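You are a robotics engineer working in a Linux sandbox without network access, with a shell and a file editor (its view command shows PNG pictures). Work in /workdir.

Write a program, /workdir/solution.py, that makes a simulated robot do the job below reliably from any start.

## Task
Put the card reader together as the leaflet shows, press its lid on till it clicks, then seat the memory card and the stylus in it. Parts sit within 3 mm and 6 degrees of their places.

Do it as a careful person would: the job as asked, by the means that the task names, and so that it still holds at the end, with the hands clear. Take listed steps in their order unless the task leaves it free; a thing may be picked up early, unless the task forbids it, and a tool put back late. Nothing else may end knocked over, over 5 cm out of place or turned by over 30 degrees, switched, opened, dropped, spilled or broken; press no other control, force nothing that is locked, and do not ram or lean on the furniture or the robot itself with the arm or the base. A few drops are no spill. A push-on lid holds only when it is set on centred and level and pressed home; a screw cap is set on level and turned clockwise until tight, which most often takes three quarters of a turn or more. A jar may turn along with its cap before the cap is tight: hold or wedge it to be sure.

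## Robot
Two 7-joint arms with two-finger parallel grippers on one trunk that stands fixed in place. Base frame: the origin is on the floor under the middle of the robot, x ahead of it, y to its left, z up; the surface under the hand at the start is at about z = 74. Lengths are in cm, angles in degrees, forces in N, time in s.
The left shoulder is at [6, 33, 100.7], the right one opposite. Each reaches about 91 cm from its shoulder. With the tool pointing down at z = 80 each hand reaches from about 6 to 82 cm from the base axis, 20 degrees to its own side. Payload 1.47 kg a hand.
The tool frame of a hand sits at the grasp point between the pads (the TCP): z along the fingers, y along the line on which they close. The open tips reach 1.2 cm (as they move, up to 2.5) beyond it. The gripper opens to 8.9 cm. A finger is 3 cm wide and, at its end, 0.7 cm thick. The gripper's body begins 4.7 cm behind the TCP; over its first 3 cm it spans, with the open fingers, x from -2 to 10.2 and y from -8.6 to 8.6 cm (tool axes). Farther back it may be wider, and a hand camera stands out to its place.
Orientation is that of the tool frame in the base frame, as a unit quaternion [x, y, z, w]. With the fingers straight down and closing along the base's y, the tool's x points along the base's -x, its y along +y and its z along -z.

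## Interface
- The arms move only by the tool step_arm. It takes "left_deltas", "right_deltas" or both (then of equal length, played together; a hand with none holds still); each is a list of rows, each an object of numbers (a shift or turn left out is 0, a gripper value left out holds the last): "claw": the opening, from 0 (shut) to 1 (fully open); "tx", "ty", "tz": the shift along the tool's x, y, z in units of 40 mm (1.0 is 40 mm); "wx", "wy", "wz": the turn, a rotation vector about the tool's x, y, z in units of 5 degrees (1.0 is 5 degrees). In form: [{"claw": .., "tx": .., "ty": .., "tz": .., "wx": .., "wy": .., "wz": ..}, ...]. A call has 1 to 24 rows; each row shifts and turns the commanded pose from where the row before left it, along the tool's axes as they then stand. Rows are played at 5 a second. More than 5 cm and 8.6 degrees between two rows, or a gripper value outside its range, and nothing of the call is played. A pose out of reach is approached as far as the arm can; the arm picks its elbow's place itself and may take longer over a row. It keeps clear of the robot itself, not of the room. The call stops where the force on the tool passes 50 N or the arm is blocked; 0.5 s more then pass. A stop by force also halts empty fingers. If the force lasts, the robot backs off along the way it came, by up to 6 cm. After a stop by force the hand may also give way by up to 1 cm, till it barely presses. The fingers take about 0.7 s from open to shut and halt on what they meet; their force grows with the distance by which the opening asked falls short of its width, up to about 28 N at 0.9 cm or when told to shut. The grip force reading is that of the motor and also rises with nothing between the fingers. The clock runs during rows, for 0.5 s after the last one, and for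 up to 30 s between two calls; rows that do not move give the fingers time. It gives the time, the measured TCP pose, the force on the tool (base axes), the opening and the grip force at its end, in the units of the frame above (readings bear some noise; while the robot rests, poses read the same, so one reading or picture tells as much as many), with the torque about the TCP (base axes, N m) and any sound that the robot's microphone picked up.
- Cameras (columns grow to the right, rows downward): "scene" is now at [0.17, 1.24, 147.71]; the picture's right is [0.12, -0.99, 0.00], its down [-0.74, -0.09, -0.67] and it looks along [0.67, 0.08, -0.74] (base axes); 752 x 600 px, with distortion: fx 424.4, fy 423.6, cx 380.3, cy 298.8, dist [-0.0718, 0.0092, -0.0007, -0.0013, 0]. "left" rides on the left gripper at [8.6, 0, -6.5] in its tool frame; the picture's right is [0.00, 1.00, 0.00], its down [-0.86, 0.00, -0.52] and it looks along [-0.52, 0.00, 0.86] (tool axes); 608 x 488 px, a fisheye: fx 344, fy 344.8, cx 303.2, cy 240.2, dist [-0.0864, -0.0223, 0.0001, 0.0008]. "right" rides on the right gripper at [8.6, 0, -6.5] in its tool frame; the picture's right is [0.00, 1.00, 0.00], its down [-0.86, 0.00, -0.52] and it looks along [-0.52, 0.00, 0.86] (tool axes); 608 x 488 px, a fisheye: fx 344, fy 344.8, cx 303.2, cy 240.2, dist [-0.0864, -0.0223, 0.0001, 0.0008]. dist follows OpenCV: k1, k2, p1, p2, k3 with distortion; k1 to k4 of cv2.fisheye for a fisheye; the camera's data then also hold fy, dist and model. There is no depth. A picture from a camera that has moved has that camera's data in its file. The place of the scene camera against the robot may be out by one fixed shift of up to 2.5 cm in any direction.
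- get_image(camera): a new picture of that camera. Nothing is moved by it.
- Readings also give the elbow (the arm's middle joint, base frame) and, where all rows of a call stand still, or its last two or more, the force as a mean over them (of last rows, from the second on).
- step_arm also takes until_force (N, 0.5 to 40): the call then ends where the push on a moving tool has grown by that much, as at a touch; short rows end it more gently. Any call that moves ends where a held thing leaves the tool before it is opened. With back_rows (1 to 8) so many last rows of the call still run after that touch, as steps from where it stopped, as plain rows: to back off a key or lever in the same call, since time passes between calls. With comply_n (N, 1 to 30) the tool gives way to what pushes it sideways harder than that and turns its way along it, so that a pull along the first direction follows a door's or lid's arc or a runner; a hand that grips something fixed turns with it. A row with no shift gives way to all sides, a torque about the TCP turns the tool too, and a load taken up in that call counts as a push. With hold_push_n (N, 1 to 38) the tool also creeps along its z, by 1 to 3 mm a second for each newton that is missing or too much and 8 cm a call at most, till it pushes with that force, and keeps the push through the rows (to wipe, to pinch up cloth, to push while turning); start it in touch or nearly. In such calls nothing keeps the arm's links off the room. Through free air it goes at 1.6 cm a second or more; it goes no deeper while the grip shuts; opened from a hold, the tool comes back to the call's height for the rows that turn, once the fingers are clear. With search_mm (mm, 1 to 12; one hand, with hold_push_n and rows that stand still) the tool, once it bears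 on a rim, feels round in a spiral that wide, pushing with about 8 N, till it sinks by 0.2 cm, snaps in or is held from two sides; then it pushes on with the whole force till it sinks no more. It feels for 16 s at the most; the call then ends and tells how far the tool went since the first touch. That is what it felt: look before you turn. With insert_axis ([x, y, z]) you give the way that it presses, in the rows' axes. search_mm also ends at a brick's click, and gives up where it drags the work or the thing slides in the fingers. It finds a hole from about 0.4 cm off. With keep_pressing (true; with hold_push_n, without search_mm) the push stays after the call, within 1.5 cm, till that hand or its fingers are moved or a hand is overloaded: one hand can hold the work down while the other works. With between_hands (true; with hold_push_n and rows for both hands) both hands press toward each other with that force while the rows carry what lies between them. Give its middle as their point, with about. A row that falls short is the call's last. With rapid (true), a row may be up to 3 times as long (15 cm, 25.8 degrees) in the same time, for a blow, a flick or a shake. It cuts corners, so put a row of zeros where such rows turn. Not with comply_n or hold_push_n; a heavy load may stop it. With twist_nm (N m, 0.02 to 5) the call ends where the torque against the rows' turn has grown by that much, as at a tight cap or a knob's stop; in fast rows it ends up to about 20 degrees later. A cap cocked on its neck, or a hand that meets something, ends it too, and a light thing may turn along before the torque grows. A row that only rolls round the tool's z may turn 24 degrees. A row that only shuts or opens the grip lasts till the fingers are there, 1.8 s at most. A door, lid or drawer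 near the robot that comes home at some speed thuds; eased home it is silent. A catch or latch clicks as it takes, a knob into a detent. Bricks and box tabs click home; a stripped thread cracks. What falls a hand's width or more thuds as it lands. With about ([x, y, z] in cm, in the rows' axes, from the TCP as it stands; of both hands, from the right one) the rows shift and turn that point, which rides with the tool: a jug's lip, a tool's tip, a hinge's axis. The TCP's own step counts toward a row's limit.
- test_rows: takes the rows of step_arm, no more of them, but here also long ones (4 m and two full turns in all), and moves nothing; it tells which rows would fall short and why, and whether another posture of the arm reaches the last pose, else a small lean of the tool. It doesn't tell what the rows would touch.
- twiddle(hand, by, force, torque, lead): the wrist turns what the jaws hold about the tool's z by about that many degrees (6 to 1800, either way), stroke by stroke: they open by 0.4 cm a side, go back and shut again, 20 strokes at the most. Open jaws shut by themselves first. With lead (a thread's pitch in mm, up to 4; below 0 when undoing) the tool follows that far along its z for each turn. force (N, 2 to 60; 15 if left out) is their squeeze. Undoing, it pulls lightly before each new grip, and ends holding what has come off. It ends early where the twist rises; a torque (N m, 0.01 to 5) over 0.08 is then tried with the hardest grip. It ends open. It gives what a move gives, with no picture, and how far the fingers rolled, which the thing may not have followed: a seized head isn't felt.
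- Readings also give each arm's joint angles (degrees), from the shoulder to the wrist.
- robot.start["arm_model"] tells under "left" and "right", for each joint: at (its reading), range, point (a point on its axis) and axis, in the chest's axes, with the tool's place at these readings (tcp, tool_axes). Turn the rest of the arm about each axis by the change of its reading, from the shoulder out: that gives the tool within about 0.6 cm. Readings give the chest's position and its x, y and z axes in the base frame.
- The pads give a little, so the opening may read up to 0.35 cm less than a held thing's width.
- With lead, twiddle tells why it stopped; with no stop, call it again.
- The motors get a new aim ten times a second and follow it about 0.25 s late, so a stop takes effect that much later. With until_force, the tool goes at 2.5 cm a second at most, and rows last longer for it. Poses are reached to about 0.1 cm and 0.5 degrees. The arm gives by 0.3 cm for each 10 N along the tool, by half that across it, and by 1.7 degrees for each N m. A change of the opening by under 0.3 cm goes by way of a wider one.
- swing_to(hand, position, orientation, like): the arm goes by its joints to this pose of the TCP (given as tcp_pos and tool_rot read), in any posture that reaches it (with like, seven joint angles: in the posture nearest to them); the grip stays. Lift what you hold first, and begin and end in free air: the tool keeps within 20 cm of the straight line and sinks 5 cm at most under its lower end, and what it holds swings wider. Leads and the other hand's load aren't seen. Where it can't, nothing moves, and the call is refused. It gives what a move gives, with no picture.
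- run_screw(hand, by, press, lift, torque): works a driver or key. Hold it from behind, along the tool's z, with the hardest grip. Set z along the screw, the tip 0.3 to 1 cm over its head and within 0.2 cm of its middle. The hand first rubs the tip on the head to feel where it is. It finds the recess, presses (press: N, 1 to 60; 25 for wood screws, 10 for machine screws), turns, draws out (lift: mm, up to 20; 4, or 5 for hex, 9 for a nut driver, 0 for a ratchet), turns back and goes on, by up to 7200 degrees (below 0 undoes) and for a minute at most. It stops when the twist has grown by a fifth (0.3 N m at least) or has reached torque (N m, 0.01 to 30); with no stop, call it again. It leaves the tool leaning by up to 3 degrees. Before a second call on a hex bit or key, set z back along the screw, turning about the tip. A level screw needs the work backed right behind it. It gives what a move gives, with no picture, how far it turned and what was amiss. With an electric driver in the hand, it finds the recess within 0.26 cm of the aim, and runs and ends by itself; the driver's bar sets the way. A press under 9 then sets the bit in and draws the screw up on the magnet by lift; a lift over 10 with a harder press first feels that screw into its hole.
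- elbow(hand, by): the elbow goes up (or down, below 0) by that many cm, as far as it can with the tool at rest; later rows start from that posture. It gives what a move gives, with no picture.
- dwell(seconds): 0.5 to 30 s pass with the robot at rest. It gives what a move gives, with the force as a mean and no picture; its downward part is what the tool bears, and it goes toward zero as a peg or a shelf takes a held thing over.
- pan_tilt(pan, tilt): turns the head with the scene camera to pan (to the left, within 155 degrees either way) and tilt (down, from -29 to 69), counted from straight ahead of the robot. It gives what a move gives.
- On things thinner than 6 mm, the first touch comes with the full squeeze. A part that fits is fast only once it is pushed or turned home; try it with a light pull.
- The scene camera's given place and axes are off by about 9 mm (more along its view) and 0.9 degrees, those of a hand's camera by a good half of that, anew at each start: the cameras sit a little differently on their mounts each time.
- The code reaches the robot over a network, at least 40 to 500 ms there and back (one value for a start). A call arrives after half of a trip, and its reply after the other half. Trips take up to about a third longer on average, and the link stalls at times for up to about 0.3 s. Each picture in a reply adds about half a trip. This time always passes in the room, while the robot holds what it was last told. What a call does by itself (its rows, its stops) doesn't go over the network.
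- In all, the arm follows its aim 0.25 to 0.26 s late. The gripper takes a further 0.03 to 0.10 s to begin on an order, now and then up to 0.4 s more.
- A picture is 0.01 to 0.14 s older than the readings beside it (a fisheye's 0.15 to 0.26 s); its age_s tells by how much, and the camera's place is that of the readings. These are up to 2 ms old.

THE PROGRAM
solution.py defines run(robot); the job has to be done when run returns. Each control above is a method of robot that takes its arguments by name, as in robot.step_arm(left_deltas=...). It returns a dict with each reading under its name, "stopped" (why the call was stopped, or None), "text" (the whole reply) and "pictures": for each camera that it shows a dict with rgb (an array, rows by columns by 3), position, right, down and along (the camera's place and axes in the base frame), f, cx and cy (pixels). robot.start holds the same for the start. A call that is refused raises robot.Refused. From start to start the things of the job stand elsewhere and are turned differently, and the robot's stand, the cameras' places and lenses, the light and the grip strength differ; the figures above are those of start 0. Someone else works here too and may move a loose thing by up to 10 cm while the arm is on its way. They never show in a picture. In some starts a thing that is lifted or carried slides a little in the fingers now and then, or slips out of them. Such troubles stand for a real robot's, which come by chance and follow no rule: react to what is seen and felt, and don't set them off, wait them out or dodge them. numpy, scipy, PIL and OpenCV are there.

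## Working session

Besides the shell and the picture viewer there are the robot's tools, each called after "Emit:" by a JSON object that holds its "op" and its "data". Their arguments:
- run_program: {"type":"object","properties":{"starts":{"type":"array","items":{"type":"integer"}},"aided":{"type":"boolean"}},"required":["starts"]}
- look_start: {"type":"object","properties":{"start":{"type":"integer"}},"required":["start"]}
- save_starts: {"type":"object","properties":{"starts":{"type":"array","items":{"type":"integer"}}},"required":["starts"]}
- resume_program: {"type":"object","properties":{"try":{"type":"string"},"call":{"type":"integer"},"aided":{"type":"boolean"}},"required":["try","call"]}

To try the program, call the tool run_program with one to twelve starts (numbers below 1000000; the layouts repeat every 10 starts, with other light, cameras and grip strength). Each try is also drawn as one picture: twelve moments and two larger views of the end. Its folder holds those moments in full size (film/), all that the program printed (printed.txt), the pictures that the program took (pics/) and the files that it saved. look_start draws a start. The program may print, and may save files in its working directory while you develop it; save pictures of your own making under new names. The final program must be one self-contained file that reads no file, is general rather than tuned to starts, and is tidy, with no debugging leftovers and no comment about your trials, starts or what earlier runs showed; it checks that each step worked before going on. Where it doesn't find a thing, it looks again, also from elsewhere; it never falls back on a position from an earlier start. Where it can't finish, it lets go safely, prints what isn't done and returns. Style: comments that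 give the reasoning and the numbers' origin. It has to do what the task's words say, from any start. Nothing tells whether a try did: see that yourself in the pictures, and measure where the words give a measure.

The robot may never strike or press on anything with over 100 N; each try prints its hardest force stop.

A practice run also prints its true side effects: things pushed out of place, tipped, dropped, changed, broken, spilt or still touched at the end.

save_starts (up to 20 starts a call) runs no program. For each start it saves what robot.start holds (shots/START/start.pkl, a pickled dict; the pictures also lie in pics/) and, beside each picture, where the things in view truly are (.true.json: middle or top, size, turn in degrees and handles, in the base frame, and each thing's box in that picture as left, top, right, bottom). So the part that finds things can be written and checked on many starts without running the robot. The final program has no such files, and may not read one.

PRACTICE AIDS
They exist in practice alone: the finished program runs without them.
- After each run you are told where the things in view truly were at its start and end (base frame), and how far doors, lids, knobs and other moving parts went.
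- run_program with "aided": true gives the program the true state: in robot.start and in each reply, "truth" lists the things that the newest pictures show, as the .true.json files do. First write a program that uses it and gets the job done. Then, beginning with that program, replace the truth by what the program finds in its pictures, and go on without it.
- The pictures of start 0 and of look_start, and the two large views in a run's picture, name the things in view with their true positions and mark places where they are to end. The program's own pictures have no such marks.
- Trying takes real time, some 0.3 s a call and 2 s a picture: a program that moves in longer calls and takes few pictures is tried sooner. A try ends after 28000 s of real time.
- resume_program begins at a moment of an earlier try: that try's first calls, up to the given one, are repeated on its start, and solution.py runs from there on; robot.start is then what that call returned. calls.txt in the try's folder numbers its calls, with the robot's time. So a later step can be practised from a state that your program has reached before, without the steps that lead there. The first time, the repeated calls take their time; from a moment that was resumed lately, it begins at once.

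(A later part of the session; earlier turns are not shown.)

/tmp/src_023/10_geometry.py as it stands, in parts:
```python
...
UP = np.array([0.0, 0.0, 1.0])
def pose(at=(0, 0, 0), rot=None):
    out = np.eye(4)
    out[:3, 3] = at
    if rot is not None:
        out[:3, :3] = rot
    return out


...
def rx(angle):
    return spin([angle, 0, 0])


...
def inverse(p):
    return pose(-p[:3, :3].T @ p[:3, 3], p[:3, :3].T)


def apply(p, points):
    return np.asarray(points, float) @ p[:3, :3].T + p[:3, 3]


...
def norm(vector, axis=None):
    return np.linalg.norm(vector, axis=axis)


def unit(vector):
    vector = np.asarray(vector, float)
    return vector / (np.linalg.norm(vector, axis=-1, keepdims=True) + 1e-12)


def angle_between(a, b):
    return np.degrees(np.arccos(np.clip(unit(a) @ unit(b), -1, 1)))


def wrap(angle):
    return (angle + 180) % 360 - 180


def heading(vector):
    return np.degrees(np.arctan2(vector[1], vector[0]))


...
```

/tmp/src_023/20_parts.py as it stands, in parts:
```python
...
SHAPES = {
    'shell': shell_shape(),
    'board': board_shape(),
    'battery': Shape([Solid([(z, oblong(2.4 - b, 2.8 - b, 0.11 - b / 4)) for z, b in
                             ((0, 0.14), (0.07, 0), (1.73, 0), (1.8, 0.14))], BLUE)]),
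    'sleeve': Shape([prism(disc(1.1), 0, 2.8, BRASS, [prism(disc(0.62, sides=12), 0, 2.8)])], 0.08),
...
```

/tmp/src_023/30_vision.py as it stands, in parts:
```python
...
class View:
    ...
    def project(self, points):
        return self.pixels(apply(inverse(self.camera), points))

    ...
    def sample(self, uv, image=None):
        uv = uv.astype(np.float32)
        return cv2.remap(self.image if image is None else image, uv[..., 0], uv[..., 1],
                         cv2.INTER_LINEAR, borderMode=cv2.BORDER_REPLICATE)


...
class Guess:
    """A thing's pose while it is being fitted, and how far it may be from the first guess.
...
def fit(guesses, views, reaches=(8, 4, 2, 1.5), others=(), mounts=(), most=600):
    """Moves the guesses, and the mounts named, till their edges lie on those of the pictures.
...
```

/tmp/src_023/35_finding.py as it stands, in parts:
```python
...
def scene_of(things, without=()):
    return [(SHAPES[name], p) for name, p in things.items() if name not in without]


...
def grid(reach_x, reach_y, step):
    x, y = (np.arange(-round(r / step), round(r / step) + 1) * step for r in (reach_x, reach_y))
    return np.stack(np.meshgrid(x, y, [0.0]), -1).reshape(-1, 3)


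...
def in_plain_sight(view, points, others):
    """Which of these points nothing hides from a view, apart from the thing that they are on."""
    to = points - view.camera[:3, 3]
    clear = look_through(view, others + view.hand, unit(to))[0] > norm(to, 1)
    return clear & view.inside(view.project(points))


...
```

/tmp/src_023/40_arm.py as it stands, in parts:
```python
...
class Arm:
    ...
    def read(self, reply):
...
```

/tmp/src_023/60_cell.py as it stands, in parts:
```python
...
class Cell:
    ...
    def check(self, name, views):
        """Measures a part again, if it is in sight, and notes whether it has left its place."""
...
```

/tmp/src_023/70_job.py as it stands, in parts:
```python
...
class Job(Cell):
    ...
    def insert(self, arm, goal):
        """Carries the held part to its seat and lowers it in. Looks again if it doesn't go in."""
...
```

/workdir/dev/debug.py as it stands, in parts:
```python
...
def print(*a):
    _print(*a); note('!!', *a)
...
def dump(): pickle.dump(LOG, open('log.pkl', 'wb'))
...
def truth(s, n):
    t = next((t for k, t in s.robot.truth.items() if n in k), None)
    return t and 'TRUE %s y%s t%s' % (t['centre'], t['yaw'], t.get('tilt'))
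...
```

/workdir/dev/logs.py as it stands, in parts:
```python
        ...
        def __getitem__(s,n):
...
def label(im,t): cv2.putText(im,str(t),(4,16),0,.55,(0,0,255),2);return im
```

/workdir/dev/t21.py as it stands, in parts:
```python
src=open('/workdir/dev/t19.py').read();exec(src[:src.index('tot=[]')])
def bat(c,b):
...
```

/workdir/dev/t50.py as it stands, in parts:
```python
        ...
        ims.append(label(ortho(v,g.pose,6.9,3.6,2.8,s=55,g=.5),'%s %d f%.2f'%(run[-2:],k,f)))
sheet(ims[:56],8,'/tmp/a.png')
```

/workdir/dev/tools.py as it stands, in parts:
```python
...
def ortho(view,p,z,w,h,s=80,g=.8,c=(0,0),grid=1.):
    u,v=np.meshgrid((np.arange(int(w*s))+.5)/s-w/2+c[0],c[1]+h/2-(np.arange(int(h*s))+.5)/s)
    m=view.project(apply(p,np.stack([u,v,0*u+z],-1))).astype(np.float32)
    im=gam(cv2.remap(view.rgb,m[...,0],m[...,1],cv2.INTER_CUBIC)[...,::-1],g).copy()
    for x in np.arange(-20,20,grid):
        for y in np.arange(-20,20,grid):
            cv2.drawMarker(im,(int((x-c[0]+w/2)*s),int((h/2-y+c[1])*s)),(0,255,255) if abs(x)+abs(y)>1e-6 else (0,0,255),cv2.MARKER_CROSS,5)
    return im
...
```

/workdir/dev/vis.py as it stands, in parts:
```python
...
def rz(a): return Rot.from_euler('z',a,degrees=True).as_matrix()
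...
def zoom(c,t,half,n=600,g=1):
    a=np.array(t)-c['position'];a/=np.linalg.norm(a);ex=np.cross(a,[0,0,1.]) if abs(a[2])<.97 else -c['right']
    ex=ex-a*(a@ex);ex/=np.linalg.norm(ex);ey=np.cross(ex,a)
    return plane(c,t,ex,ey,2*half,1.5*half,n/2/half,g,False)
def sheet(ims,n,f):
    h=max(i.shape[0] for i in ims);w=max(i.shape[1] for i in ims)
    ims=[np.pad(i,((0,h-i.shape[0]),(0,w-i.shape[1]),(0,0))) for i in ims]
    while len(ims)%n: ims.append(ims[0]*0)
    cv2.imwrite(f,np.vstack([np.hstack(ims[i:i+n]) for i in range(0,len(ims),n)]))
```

View /workdir/runs/023_start103/film.png

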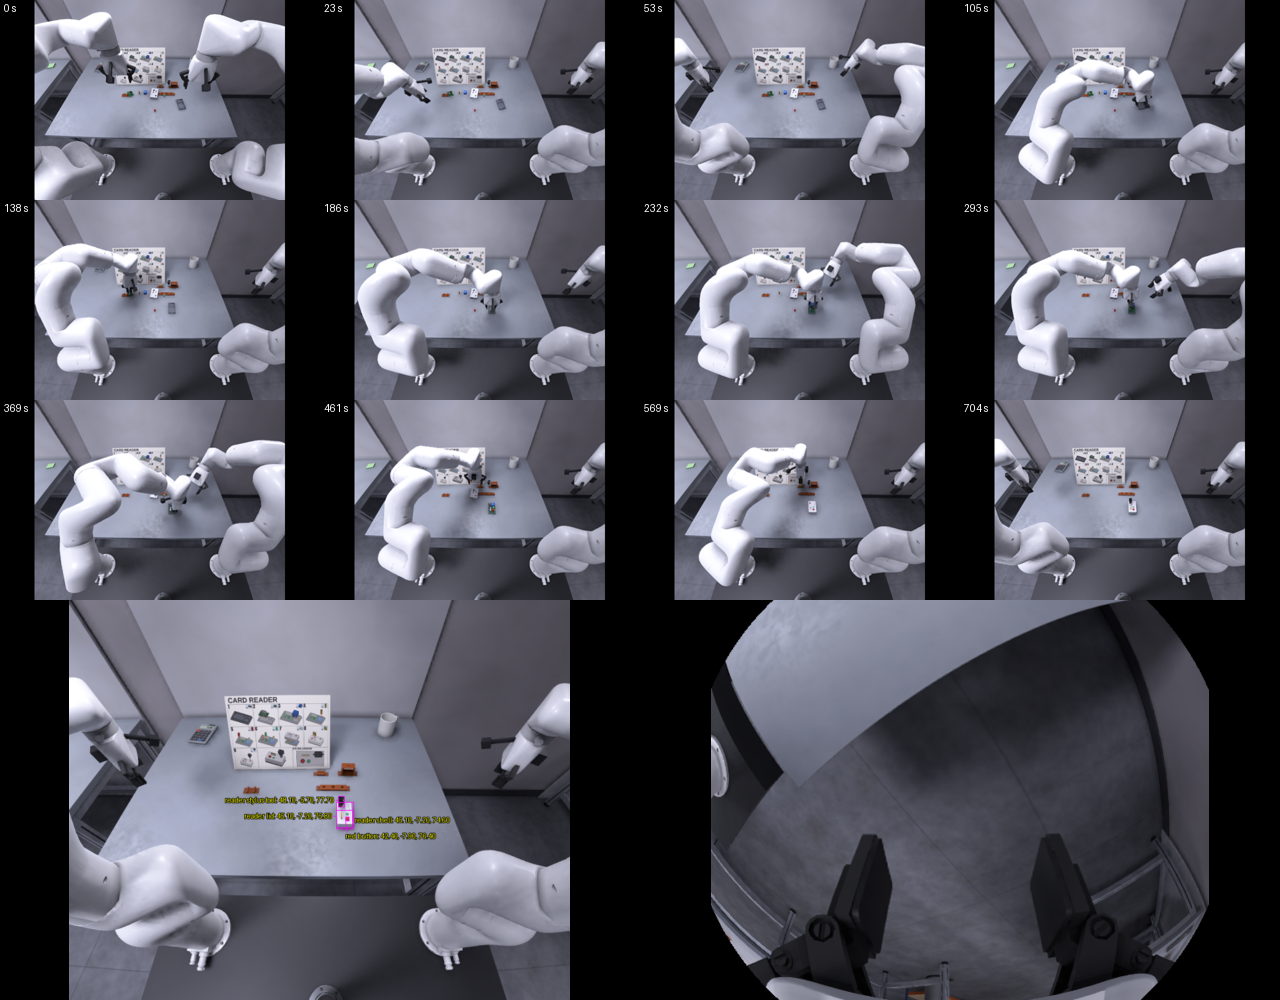

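```bash
cd /workdir && ls runs/023_start103/pics | wc -l; ls runs/023_start103/pics | tail -12; cat runs/023_start103/pics/$(ls runs/023_start103/pics | grep json | tail -1); echo; tail -70 runs/023_start103/calls.txt | cut -c1-150; cat runs/023_start103/printed.txt; cat dev/vis.py; du -sh runs; df -h /workdir | tail -1
```

```text
146
274_right.json
274_right.png
276_right.json
276_right.png
286_right.json
286_right.png
287_left.json
287_left.png
295_right.json
295_right.png
296_left.json
296_left.png
{"position": [61.5, 22.42, 92.97], "right": [0.8669, -0.4985, -0.0033], "down": [-0.2238, -0.3952, 0.8909], "along": [-0.4455, -0.7715, -0.4541], "f": 344.0, "cx": 303.2, "cy": 240.2, "fy": 344.8, "dist": [-0.0864, -0.0223, 0.0001, 0.0008], "model": "fisheye", "age_s": 0.227}
189 512.5 s step_arm
190 518.7 s step_arm
191 520.7 s step_arm
192 526.2 s step_arm
193 528.8 s step_arm
194 532.1 s step_arm
195 535.5 s step_arm
196 536.8 s step_arm
197 539.9 s step_arm
198 541.8 s step_arm
199 542.1 s get_image
200 542.7 s get_image
201 552.4 s step_arm
202 558.9 s step_arm
203 563.1 s step_arm
204 563.5 s get_image
205 566.1 s step_arm
206 566.5 s get_image
207 568.8 s step_arm
208 569.2 s get_image
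209 572.5 s step_arm
210 575.1 s step_arm
211 576.5 s step_arm
212 577.7 s step_arm
213 579.4 s step_arm
214 581.1 s step_arm
215 587.4 s step_arm
216 591.7 s step_arm
217 597.8 s step_arm
218 598.2 s get_image
219 598.8 s get_image
220 603.4 s step_arm
221 609.1 s step_arm
222 611.3 s step_arm
223 612.8 s step_arm
224 615.1 s step_arm
225 616.8 s step_arm
226 617.1 s get_image
227 617.8 s get_image
228 632.2 s step_arm
229 634.0 s swing_to
230 638.3 s step_arm
231 638.6 s get_image
232 641.2 s step_arm
233 641.6 s get_image
234 643.9 s step_arm
235 644.3 s get_image
236 647.2 s step_arm
237 649.9 s step_arm
238 651.2 s step_arm
239 652.4 s step_arm
240 654.2 s step_arm
241 655.9 s step_arm
242 659.6 s step_arm
243 666.2 s step_arm
244 667.3 s step_arm
245 667.6 s get_image
246 668.2 s get_image
247 673.7 s step_arm
248 679.3 s step_arm
249 682.9 s step_arm
250 684.7 s step_arm
251 686.9 s step_arm
252 688.6 s step_arm
253 689.0 s get_image
254 689.6 s get_image
255 697.0 s step_arm
256 698.1 s step_arm
257 702.6 s step_arm
258 704.3 s swing_to
The card reader is put together.
calls 258 real 1043 cpu 142
import numpy as np,cv2,pickle,glob
from scipy.spatial.transform import Rotation as Rot
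def rz(a): return Rot.from_euler('z',a,degrees=True).as_matrix()
def pic(r): return list(r['pictures'].values())[0]
def proj(c,P):
    M=np.array([c['right'],c['down'],c['along']]); q=(np.asarray(P,float)-c['position'])@M.T
    r=np.hypot(q[...,0],q[...,1])+1e-12; th=np.arctan2(r,q[...,2]); k=c['dist']
    if c['model']=='fisheye':
        d=th*(1+k[0]*th**2+k[1]*th**4+k[2]*th**6+k[3]*th**8)
        return np.stack([c['f']*d*q[...,0]/r+c['cx'],c['fy']*d*q[...,1]/r+c['cy']],-1)
    x=q[...,0]/q[...,2];y=q[...,1]/q[...,2];r2=x*x+y*y;g=1+k[0]*r2+k[1]*r2*r2
    return np.stack([c['f']*(x*g+2*k[2]*x*y+k[3]*(r2+2*x*x))+c['cx'],c['fy']*(y*g+k[2]*(r2+2*y*y)+2*k[3]*x*y)+c['cy']],-1)
def gam(im,g): return (255*(im/255.)**g).astype(np.uint8)
def plane(c,o,ex,ey,w,h,s,g=1,grid=True):
    u,v=np.meshgrid((np.arange(int(w*s))+.5)/s-w/2,h/2-(np.arange(int(h*s))+.5)/s)
    P=np.array(o)+u[...,None]*ex+v[...,None]*ey
    m=proj(c,P).astype(np.float32)
    im=gam(cv2.remap(c['rgb'],m[...,0],m[...,1],cv2.INTER_CUBIC)[...,::-1],g).copy()
    if grid:
        for x in range(-int(w/2),int(w/2)+1):
            for y in range(-int(h/2),int(h/2)+1):
                cv2.drawMarker(im,(int((x+w/2)*s),int((h/2-y)*s)),(0,255,255) if x or y else (0,0,255),cv2.MARKER_CROSS,5)
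    return im
def zoom(c,t,half,n=600,g=1):
    a=np.array(t)-c['position'];a/=np.linalg.norm(a);ex=np.cross(a,[0,0,1.]) if abs(a[2])<.97 else -c['right']
    ex=ex-a*(a@ex);ex/=np.linalg.norm(ex);ey=np.cross(ex,a)
    return plane(c,t,ex,ey,2*half,1.5*half,n/2/half,g,False)
def sheet(ims,n,f):
    h=max(i.shape[0] for i in ims);w=max(i.shape[1] for i in ims)
    ims=[np.pad(i,((0,h-i.shape[0]),(0,w-i.shape[1]),(0,0))) for i in ims]
    while len(ims)%n: ims.append(ims[0]*0)
    cv2.imwrite(f,np.vstack([np.hstack(ims[i:i+n]) for i in range(0,len(ims),n)]))
4.6G	runs
/dev/vda        252G  6.2G   75G   8% /
```

```bash
cd /workdir && cat > dev/check.py <<'EOF'
"""check.py RUN start:x,y ...  -> /tmp/a.png: the open reader last seen before the lid went on, and the two last pictures"""
import sys,glob,json,os
sys.path.insert(0,'/workdir/dev')
from vis import *
def load(f):
    c=json.load(open(f[:-4]+'.json'));c={k:np.array(v) if isinstance(v,list) else v for k,v in c.items()}
    c['rgb']=cv2.imread(f)[...,::-1].copy();return c
ims=[]
for a in sys.argv[2:]:
    s,xy=a.split(':');t=np.r_[[float(x) for x in xy.split(',')],76.0]
    F=sorted(f for f in glob.glob(f'/workdir/runs/{sys.argv[1]}_start{s}/pics/*.png') if 'scene' not in f)
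    num=[int(os.path.basename(f).split('_')[0]) for f in F]
    pairs=[(F[i],F[i+1]) for i in range(len(F)-1) if num[i+1]==num[i]+1 and ('left' in F[i])!=('left' in F[i+1])]
    def crop(f,half=6.2,dz=0):
        im=zoom(load(f),t+[0,0,dz],half,400,.8);cv2.putText(im,s+' '+os.path.basename(f)[:-4],(4,16),0,.5,(0,0,255),2);return im
    def green(f):
        h=cv2.cvtColor(zoom(load(f),t,5,200),cv2.COLOR_BGR2HSV);return ((h[...,0]>40)&(h[...,0]<72)&(h[...,1]>50)).mean()
    open_=[p for p in pairs if green(p[1])>.025]
    ims+=[crop(open_[-1][0]),crop(open_[-1][1]),crop(pairs[-1][0],dz=1.5,half=7.5),crop(pairs[-1][1],dz=1.5,half=7.5)]
sheet(ims,4,'/tmp/a.png')
EOF
python dev/check.py 023 103:45.1,-7.2 113:45,-7.2 101:41.5,-4.5 106:45.9,-2.3
```

```text
Traceback (most recent call last):
  File "/workdir/dev/check.py", line 19, in <module>
    ims+=[crop(open_[-1][0]),crop(open_[-1][1]),crop(pairs[-1][0],dz=1.5,half=7.5),crop(pairs[-1][1],dz=1.5,half=7.5)]
               ~~~~~^^^^
IndexError: list index out of range
```

View /tmp/a.png

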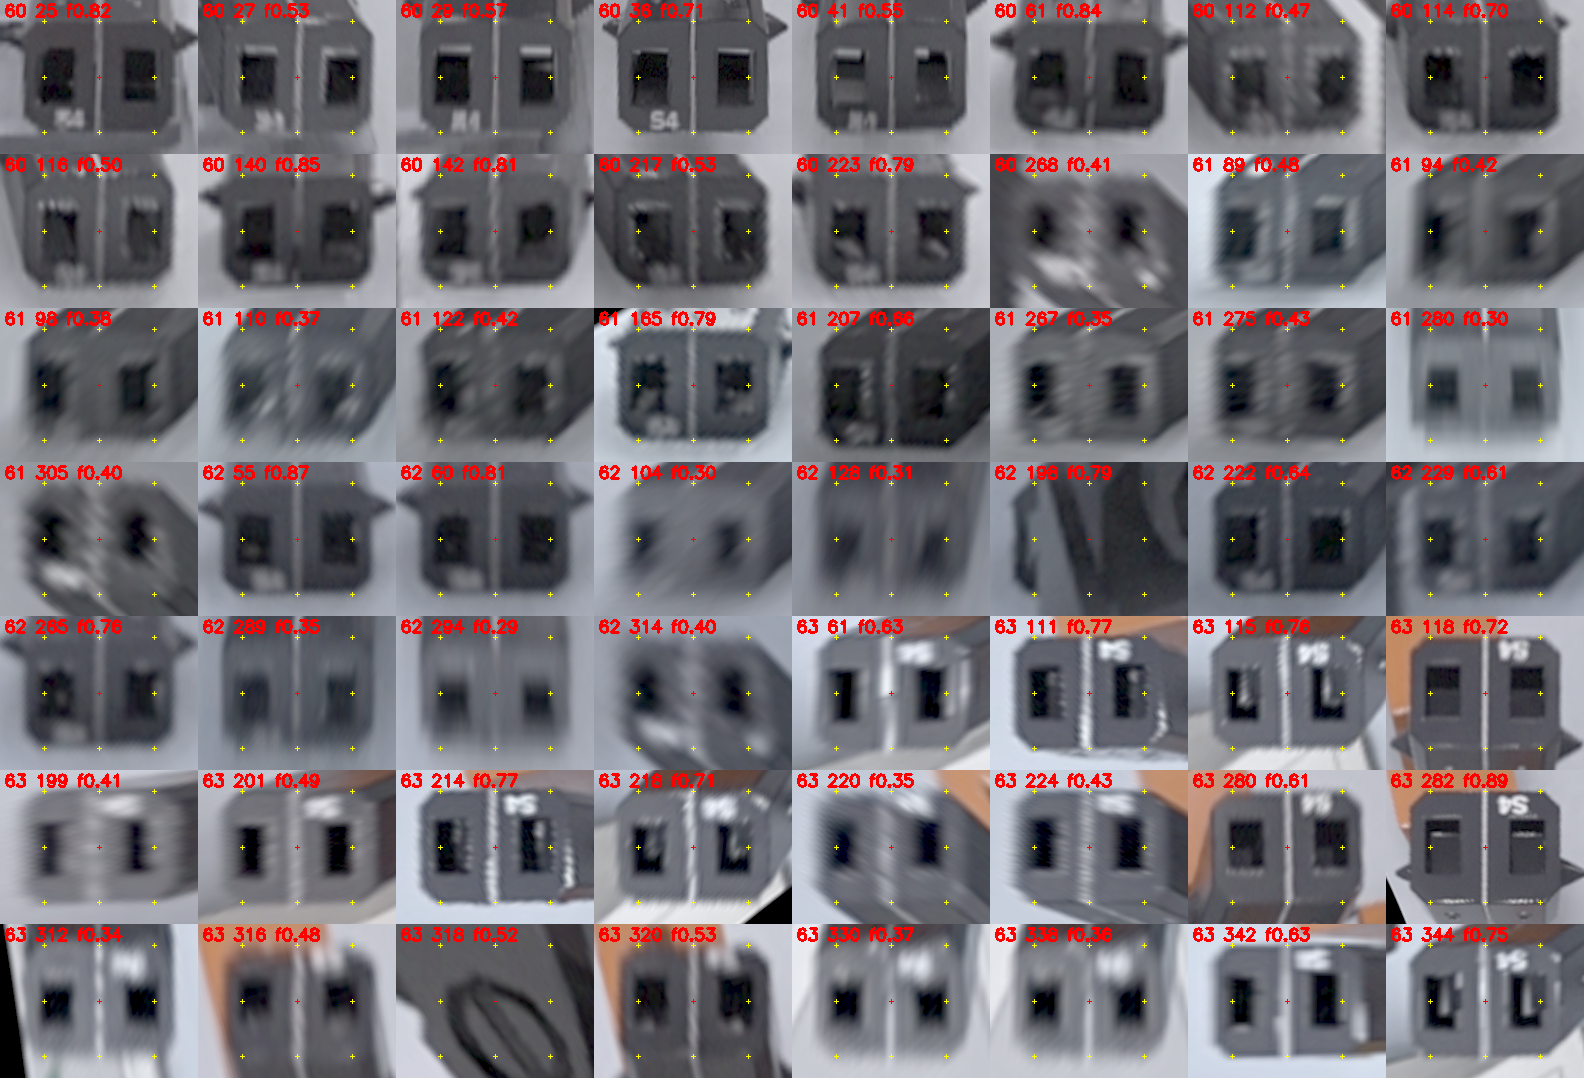

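```bash
cd /workdir && python - <<'EOF'
s=open('dev/check.py').read()
s=s.replace("h=cv2.cvtColor(zoom(load(f),t,5,200),cv2.COLOR_BGR2HSV);return ((h[...,0]>40)&(h[...,0]<72)&(h[...,1]>50)).mean()",
"c=load(f);im=zoom(c,t,5,200)/np.median(c['rgb'][40:300,100:500],axis=(0,1))[::-1];h=cv2.cvtColor(im.astype(np.float32),cv2.COLOR_BGR2HSV);return ((h[...,0]>90)&(h[...,0]<150)&(h[...,1]>.15)&(h[...,2]<1)).mean()")
s=s.replace("green(p[1])>.025","green(p[1])>.02")
open('dev/check.py','w').write(s)
EOF
rm /tmp/a.png; python dev/check.py 023 103:45.1,-7.2 113:45,-7.2 101:41.5,-4.5 106:45.9,-2.3
```

```text
(no output)
```

View /tmp/a.png

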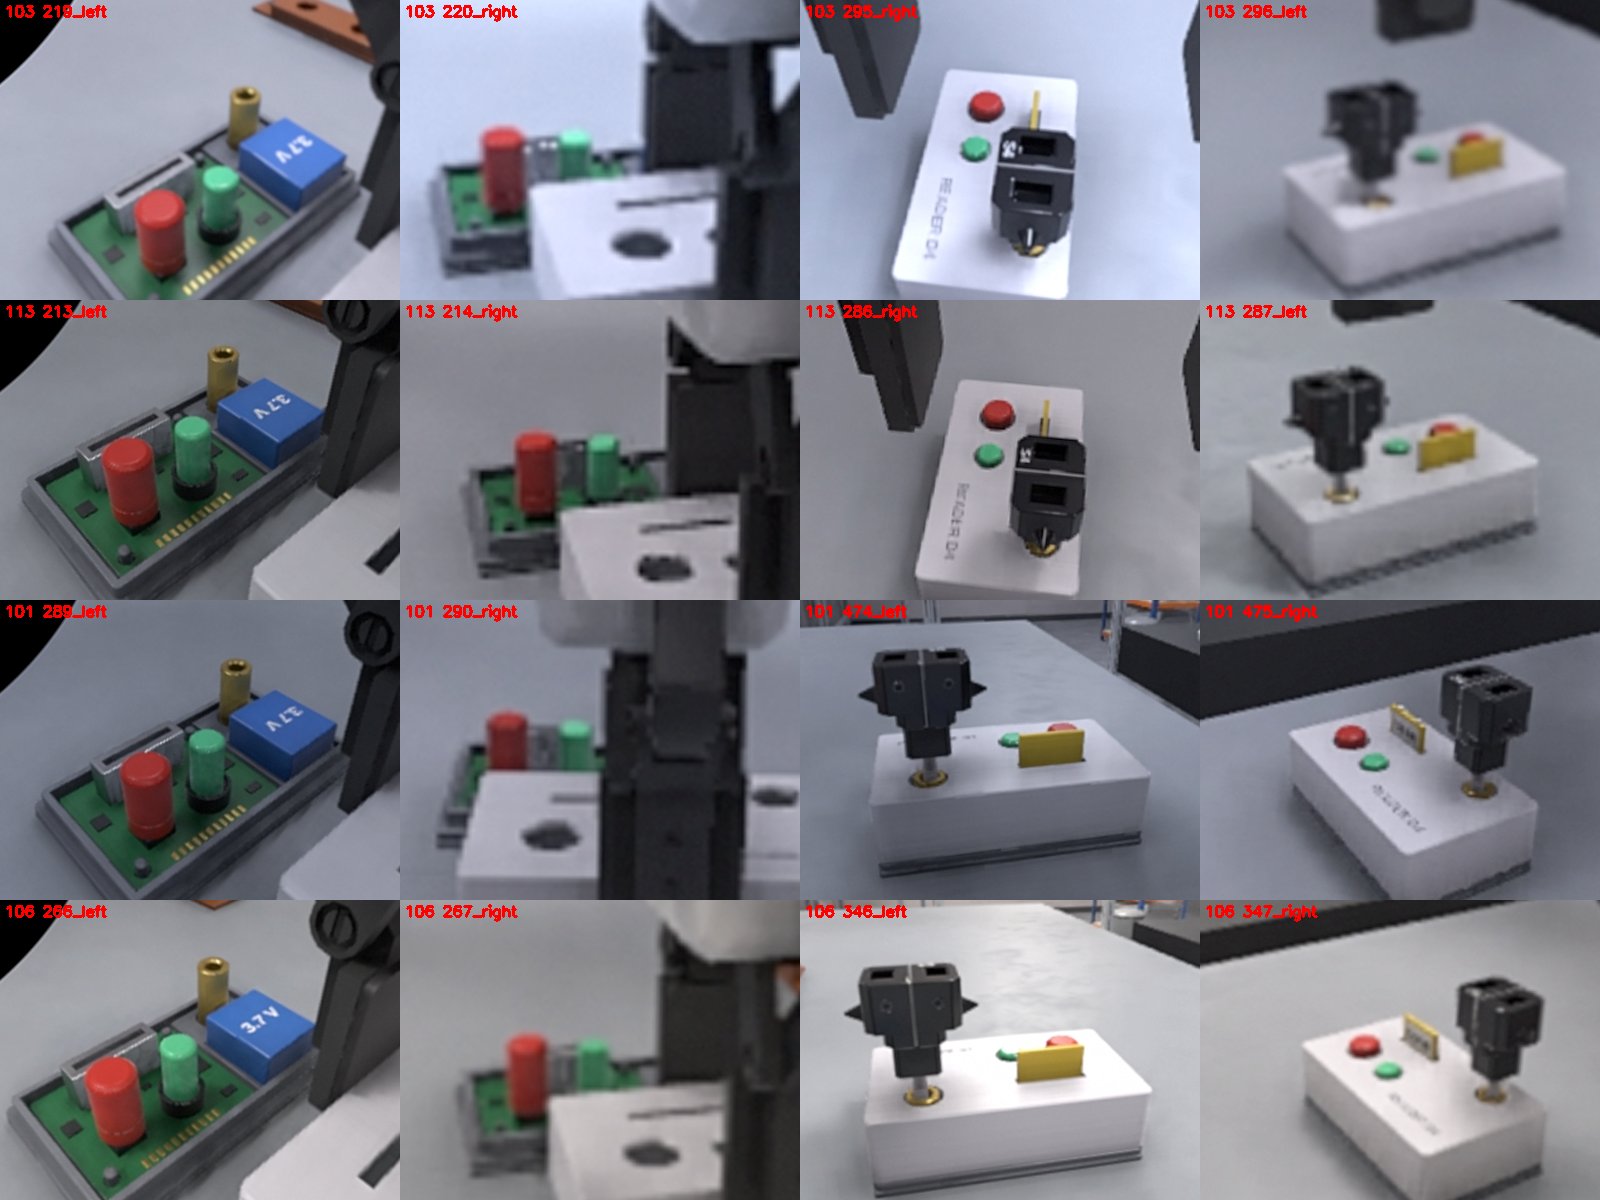

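```bash
cd /workdir && ls v pics | head -80; cat notes.txt | head -20; ls runs | head -30 | tr '\n' ' '
```

```text
pics:

v:
a.png
b.png
sv.png
002_start0 003_start7 004_start6 005_start0 005_start1 005_start2 005_start3 005_start4 005_start5 005_start6 005_start7 005_start8 005_start9 006_start7 007_start7 008_start7 009_start0 009_start6 009_start7 010_start0 010_start1 010_start2 010_start3 010_start4 010_start8 011_start0 011_start3 011_start7 012_start0 012_start7 
```

```bash
cd /workdir && cat > dev/t52.py <<'EOF'
from logs import *
best=[]
lean=pose([0,0,.3],rx(-30))@pose(rot=rx(90))
for run in sys.argv[1:]:
    V,C=load(run)
    for k in sorted(V):
        e=dict.__getitem__(V,k)
        if 'leaflet' not in e[2] or k<30: continue
        P=e[2]['leaflet']@lean
        g=e[1]['given']
        for name,at in (('3',[5,21.5,0]),('4',[15,21.5,0]),('5',[-15,13,0]),('6',[-5,13,0])):
            q=apply(inverse(g),apply(P,at))
            off=angle_between(q,UP)
            f=unit(g[:3,3]-apply(P,at))@P[:3,2]
            if off<38 and q[1]/q[2]<.25 and f>.5: best.append((norm(q)/f**.5,name,run,k,at))
best.sort(key=lambda b:b[0]);ims=[]
for name in '3456':
    for d,_,run,k,at in [b for b in best if b[1]==name][:3]:
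        v=load(run)[0][k]
        ims.append(label(ortho(v,v.things['leaflet']@lean,0,13,10,s=40,g=1,c=at[:2],grid=100),'%s %s %d d%.0f'%(name,run[-3:],k,d)))
sheet(ims,3,'/tmp/a.png')
EOF
OMP_NUM_THREADS=1 python dev/t52.py $(ls runs | grep -E '^02[13]_')
```

```text
Traceback (most recent call last):
  File "/workdir/dev/t52.py", line 21, in <module>
    sheet(ims,3,'/tmp/a.png')
    ~~~~~^^^^^^^^^^^^^^^^^^^^
  File "/workdir/dev/vis.py", line 29, in sheet
    h=max(i.shape[0] for i in ims);w=max(i.shape[1] for i in ims)
ValueError: max() iterable argument is empty
```

View /tmp/a.png

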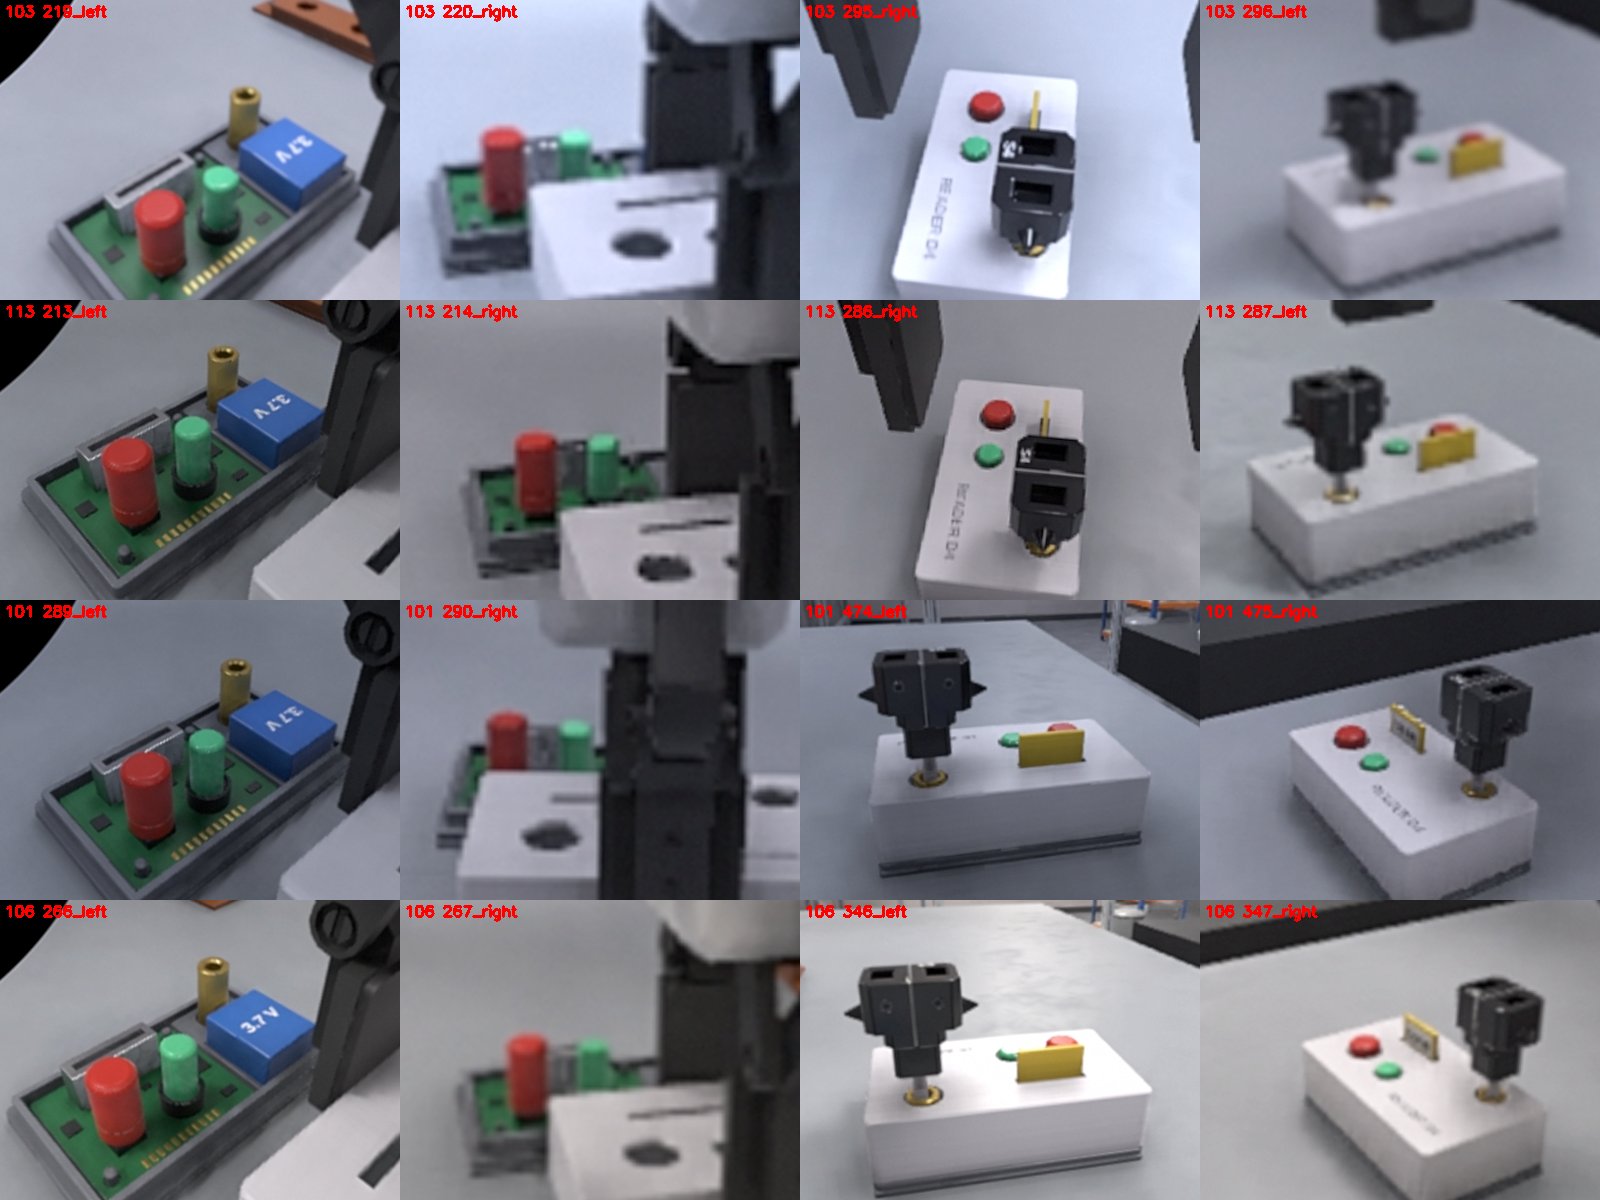

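```bash
cd /workdir && rm /tmp/a.png; python - <<'EOF'
import sys,glob;sys.path.insert(0,'dev')
from vis import *
F=sorted(glob.glob('runs/00[2-4]*/pics/*.png'));print(len(F))
R=[]
for f in F:
    if 'scene' in f: continue
    im=cv2.imread(f);g=cv2.cvtColor(im,cv2.COLOR_BGR2GRAY)
    R.append(((cv2.Canny(g,60,140)>0).mean(),f))
R.sort(reverse=True);ims=[]
for s,f in R[:6]:
    im=cv2.imread(f)[::-1,::-1].copy();cv2.putText(im,f[5:],(4,16),0,.5,(0,0,255),2);ims.append(im);print(s,f)
sheet(ims,3,'/tmp/a.png')
EOF
```

```text
94
0.08011351380500431 runs/002_start0/pics/013_right.png
0.07395923209663503 runs/002_start0/pics/010_right.png
0.06884639236410699 runs/002_start0/pics/008_right.png
0.06588721419327007 runs/002_start0/pics/006_right.png
0.05457290767903365 runs/002_start0/pics/003_right.png
0.0509093237704918 runs/004_start6/pics/303_right.png
```

View /tmp/a.png

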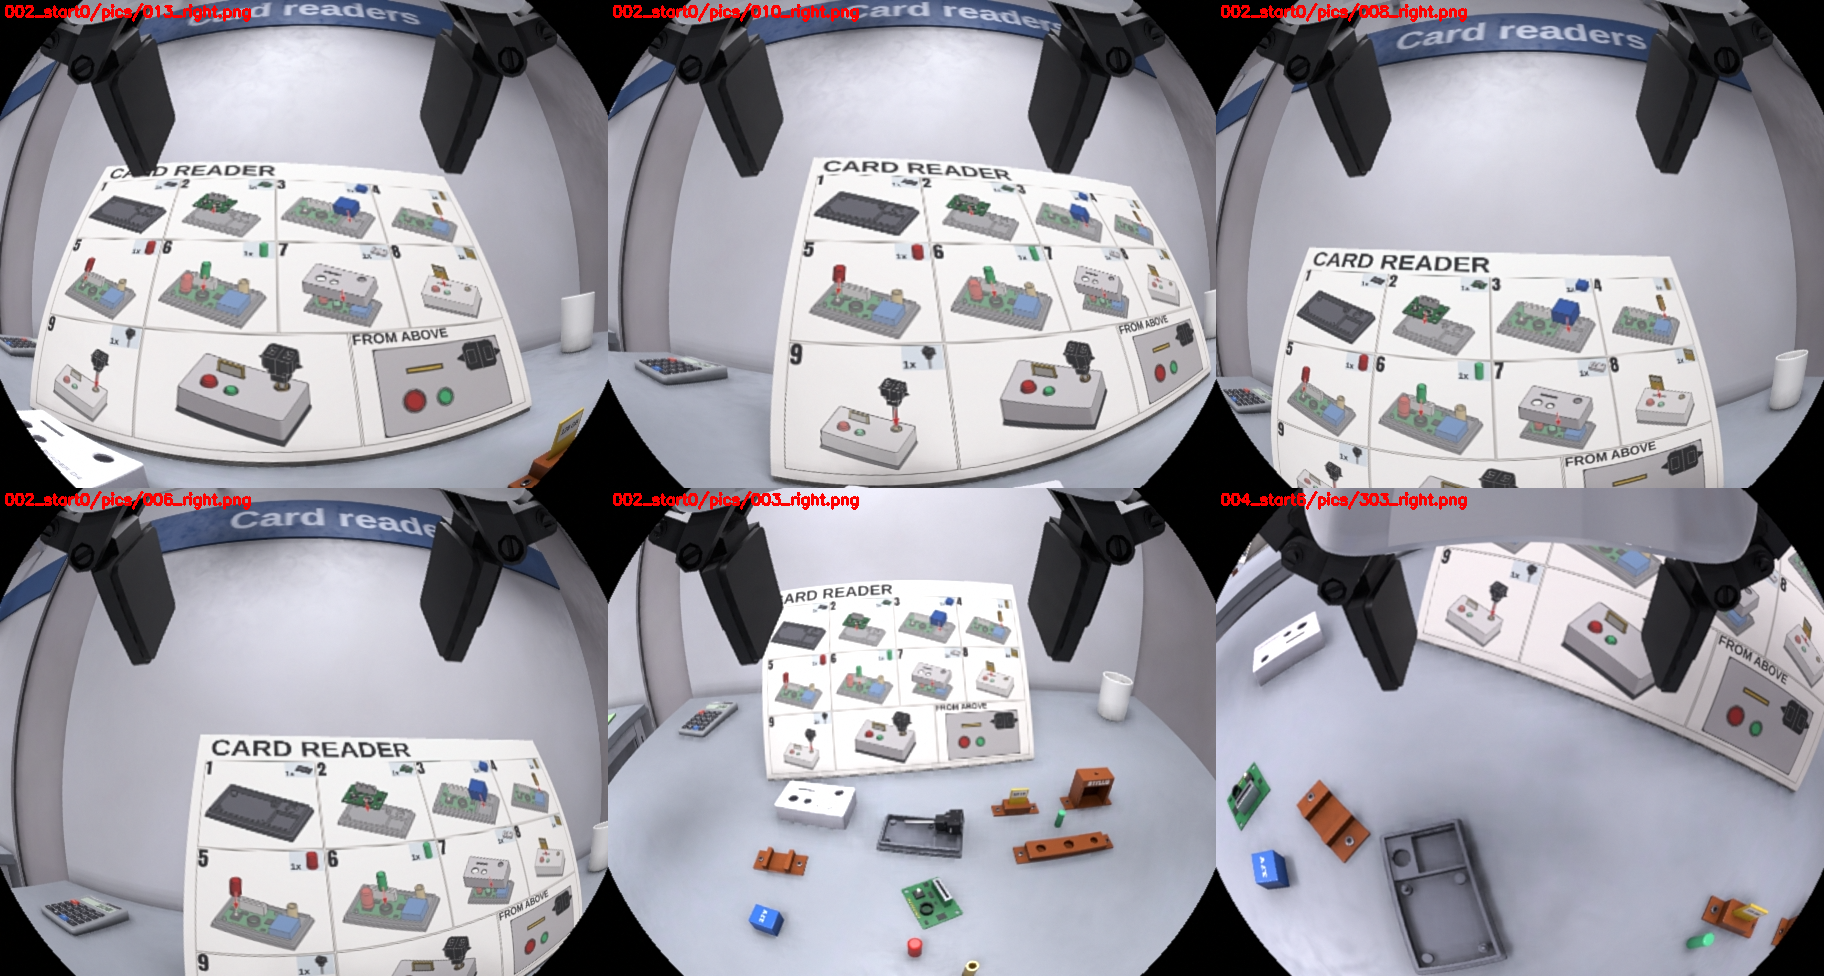

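```bash
cd /workdir && cat > dev/t53.py <<'EOF'
from logs import *
data=[]
for run in sys.argv[2:]:
    V,C=load(run)
    for k in sorted(V):
        e=dict.__getitem__(V,k)
        things,ld=e[2],e[3]
        if 'battery' not in things:
            later=[j for j in sorted(V) if j>k and not isinstance(dict.__getitem__(V,j),View) and 'battery' in dict.__getitem__(V,j)[2]]
            if k>40 or not later: continue
            things=dict.__getitem__(V,later[0])[2];err=next(dict.__getitem__(V,j)[1]['error'] for j in later if dict.__getitem__(V,j)[1]['side']==e[1]['side'])
        else: err=None
        if ld and ld[0]=='battery' or 'lid' in e[4]: continue
        p=things['battery']
        eye=e[1]['given'][:3,3]-apply(p,[0,0,1.8])
        if norm(eye)>36 or unit(eye)@p[:3,2]<.35: continue
        v=V[k]
        if err is not None: v.mount.error=err
        oth=scene_of(things,['battery'])+([(SHAPES[ld[0]],v.tool@ld[1])] if ld else [])
        if not in_plain_sight(v,apply(p,grid(.9,.6,.3)+1.8*UP),oth).all(): continue
        g=Guess(SHAPES['battery'],p,[.3,.3,.3,4,4,6]);fit([g],[v],(6,4,2,1.5),oth)
        t=v.truth.get('battery',{})
        if g.agreement<.42 or t.get('yaw') is None or abs(p[2,2])<.9: continue
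        p=g.pose
        if abs(wrap(heading(p[:3,0])-t['yaw']))>90: p=p@pose(rot=rz(180))
        if abs(wrap(heading(p[:3,0])-t['yaw']))>10: continue
        x,y=np.meshgrid(np.arange(-24,25)*.05,np.arange(14,-15,-1)*.05)
        patch=v.sample(v.project(apply(p,np.stack([x,y,0*x+1.8],-1))))
        data.append((run,k,norm(eye),unit(eye)@p[:3,2],patch))
pickle.dump(data,open(sys.argv[1],'wb'));print(len(data))
EOF
export OMP_NUM_THREADS=1; python dev/t53.py /tmp/b1.pkl 021_start6{0,1,2,3,4} 020_start3{0,2,5} & python dev/t53.py /tmp/b2.pkl 021_start6{5,6,7,8,9} 020_start3{6,8} 020_start17; wait
python - <<'EOF'
import sys,pickle;sys.path.insert(0,'/workdir/dev')
from vis import *
D=pickle.load(open('/tmp/b1.pkl','rb'))+pickle.load(open('/tmp/b2.pkl','rb'))
def im(p,s): return cv2.resize(np.clip(p[...,::-1]*150,0,255).astype(np.uint8),None,fx=s,fy=s,interpolation=cv2.INTER_CUBIC)
near=[d for d in D if d[2]<17];m=np.median([d[4] for d in near],0);big=im(m,16)
for x in range(-10,11,2):
    for y in range(-6,7,2): cv2.drawMarker(big,(int((24.5+2*x)*16),int((14.5-2*y)*16)),(0,0,255) if x==0 or y==0 else (0,255,255),cv2.MARKER_CROSS,5)
ims=[]
for d in D[::max(1,len(D)//32)][:32]:
    i=im(d[4],4);cv2.putText(i,'%s %d d%.0f f%.1f'%(d[0][-2:],d[1],d[2],d[3]),(2,12),0,.4,(0,0,255),1);ims.append(i)
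sheet(ims,4,'/tmp/b.png');b=cv2.imread('/tmp/b.png');sheet([b,big],2,'/tmp/a.png')
EOF
```

```text
206
247
```

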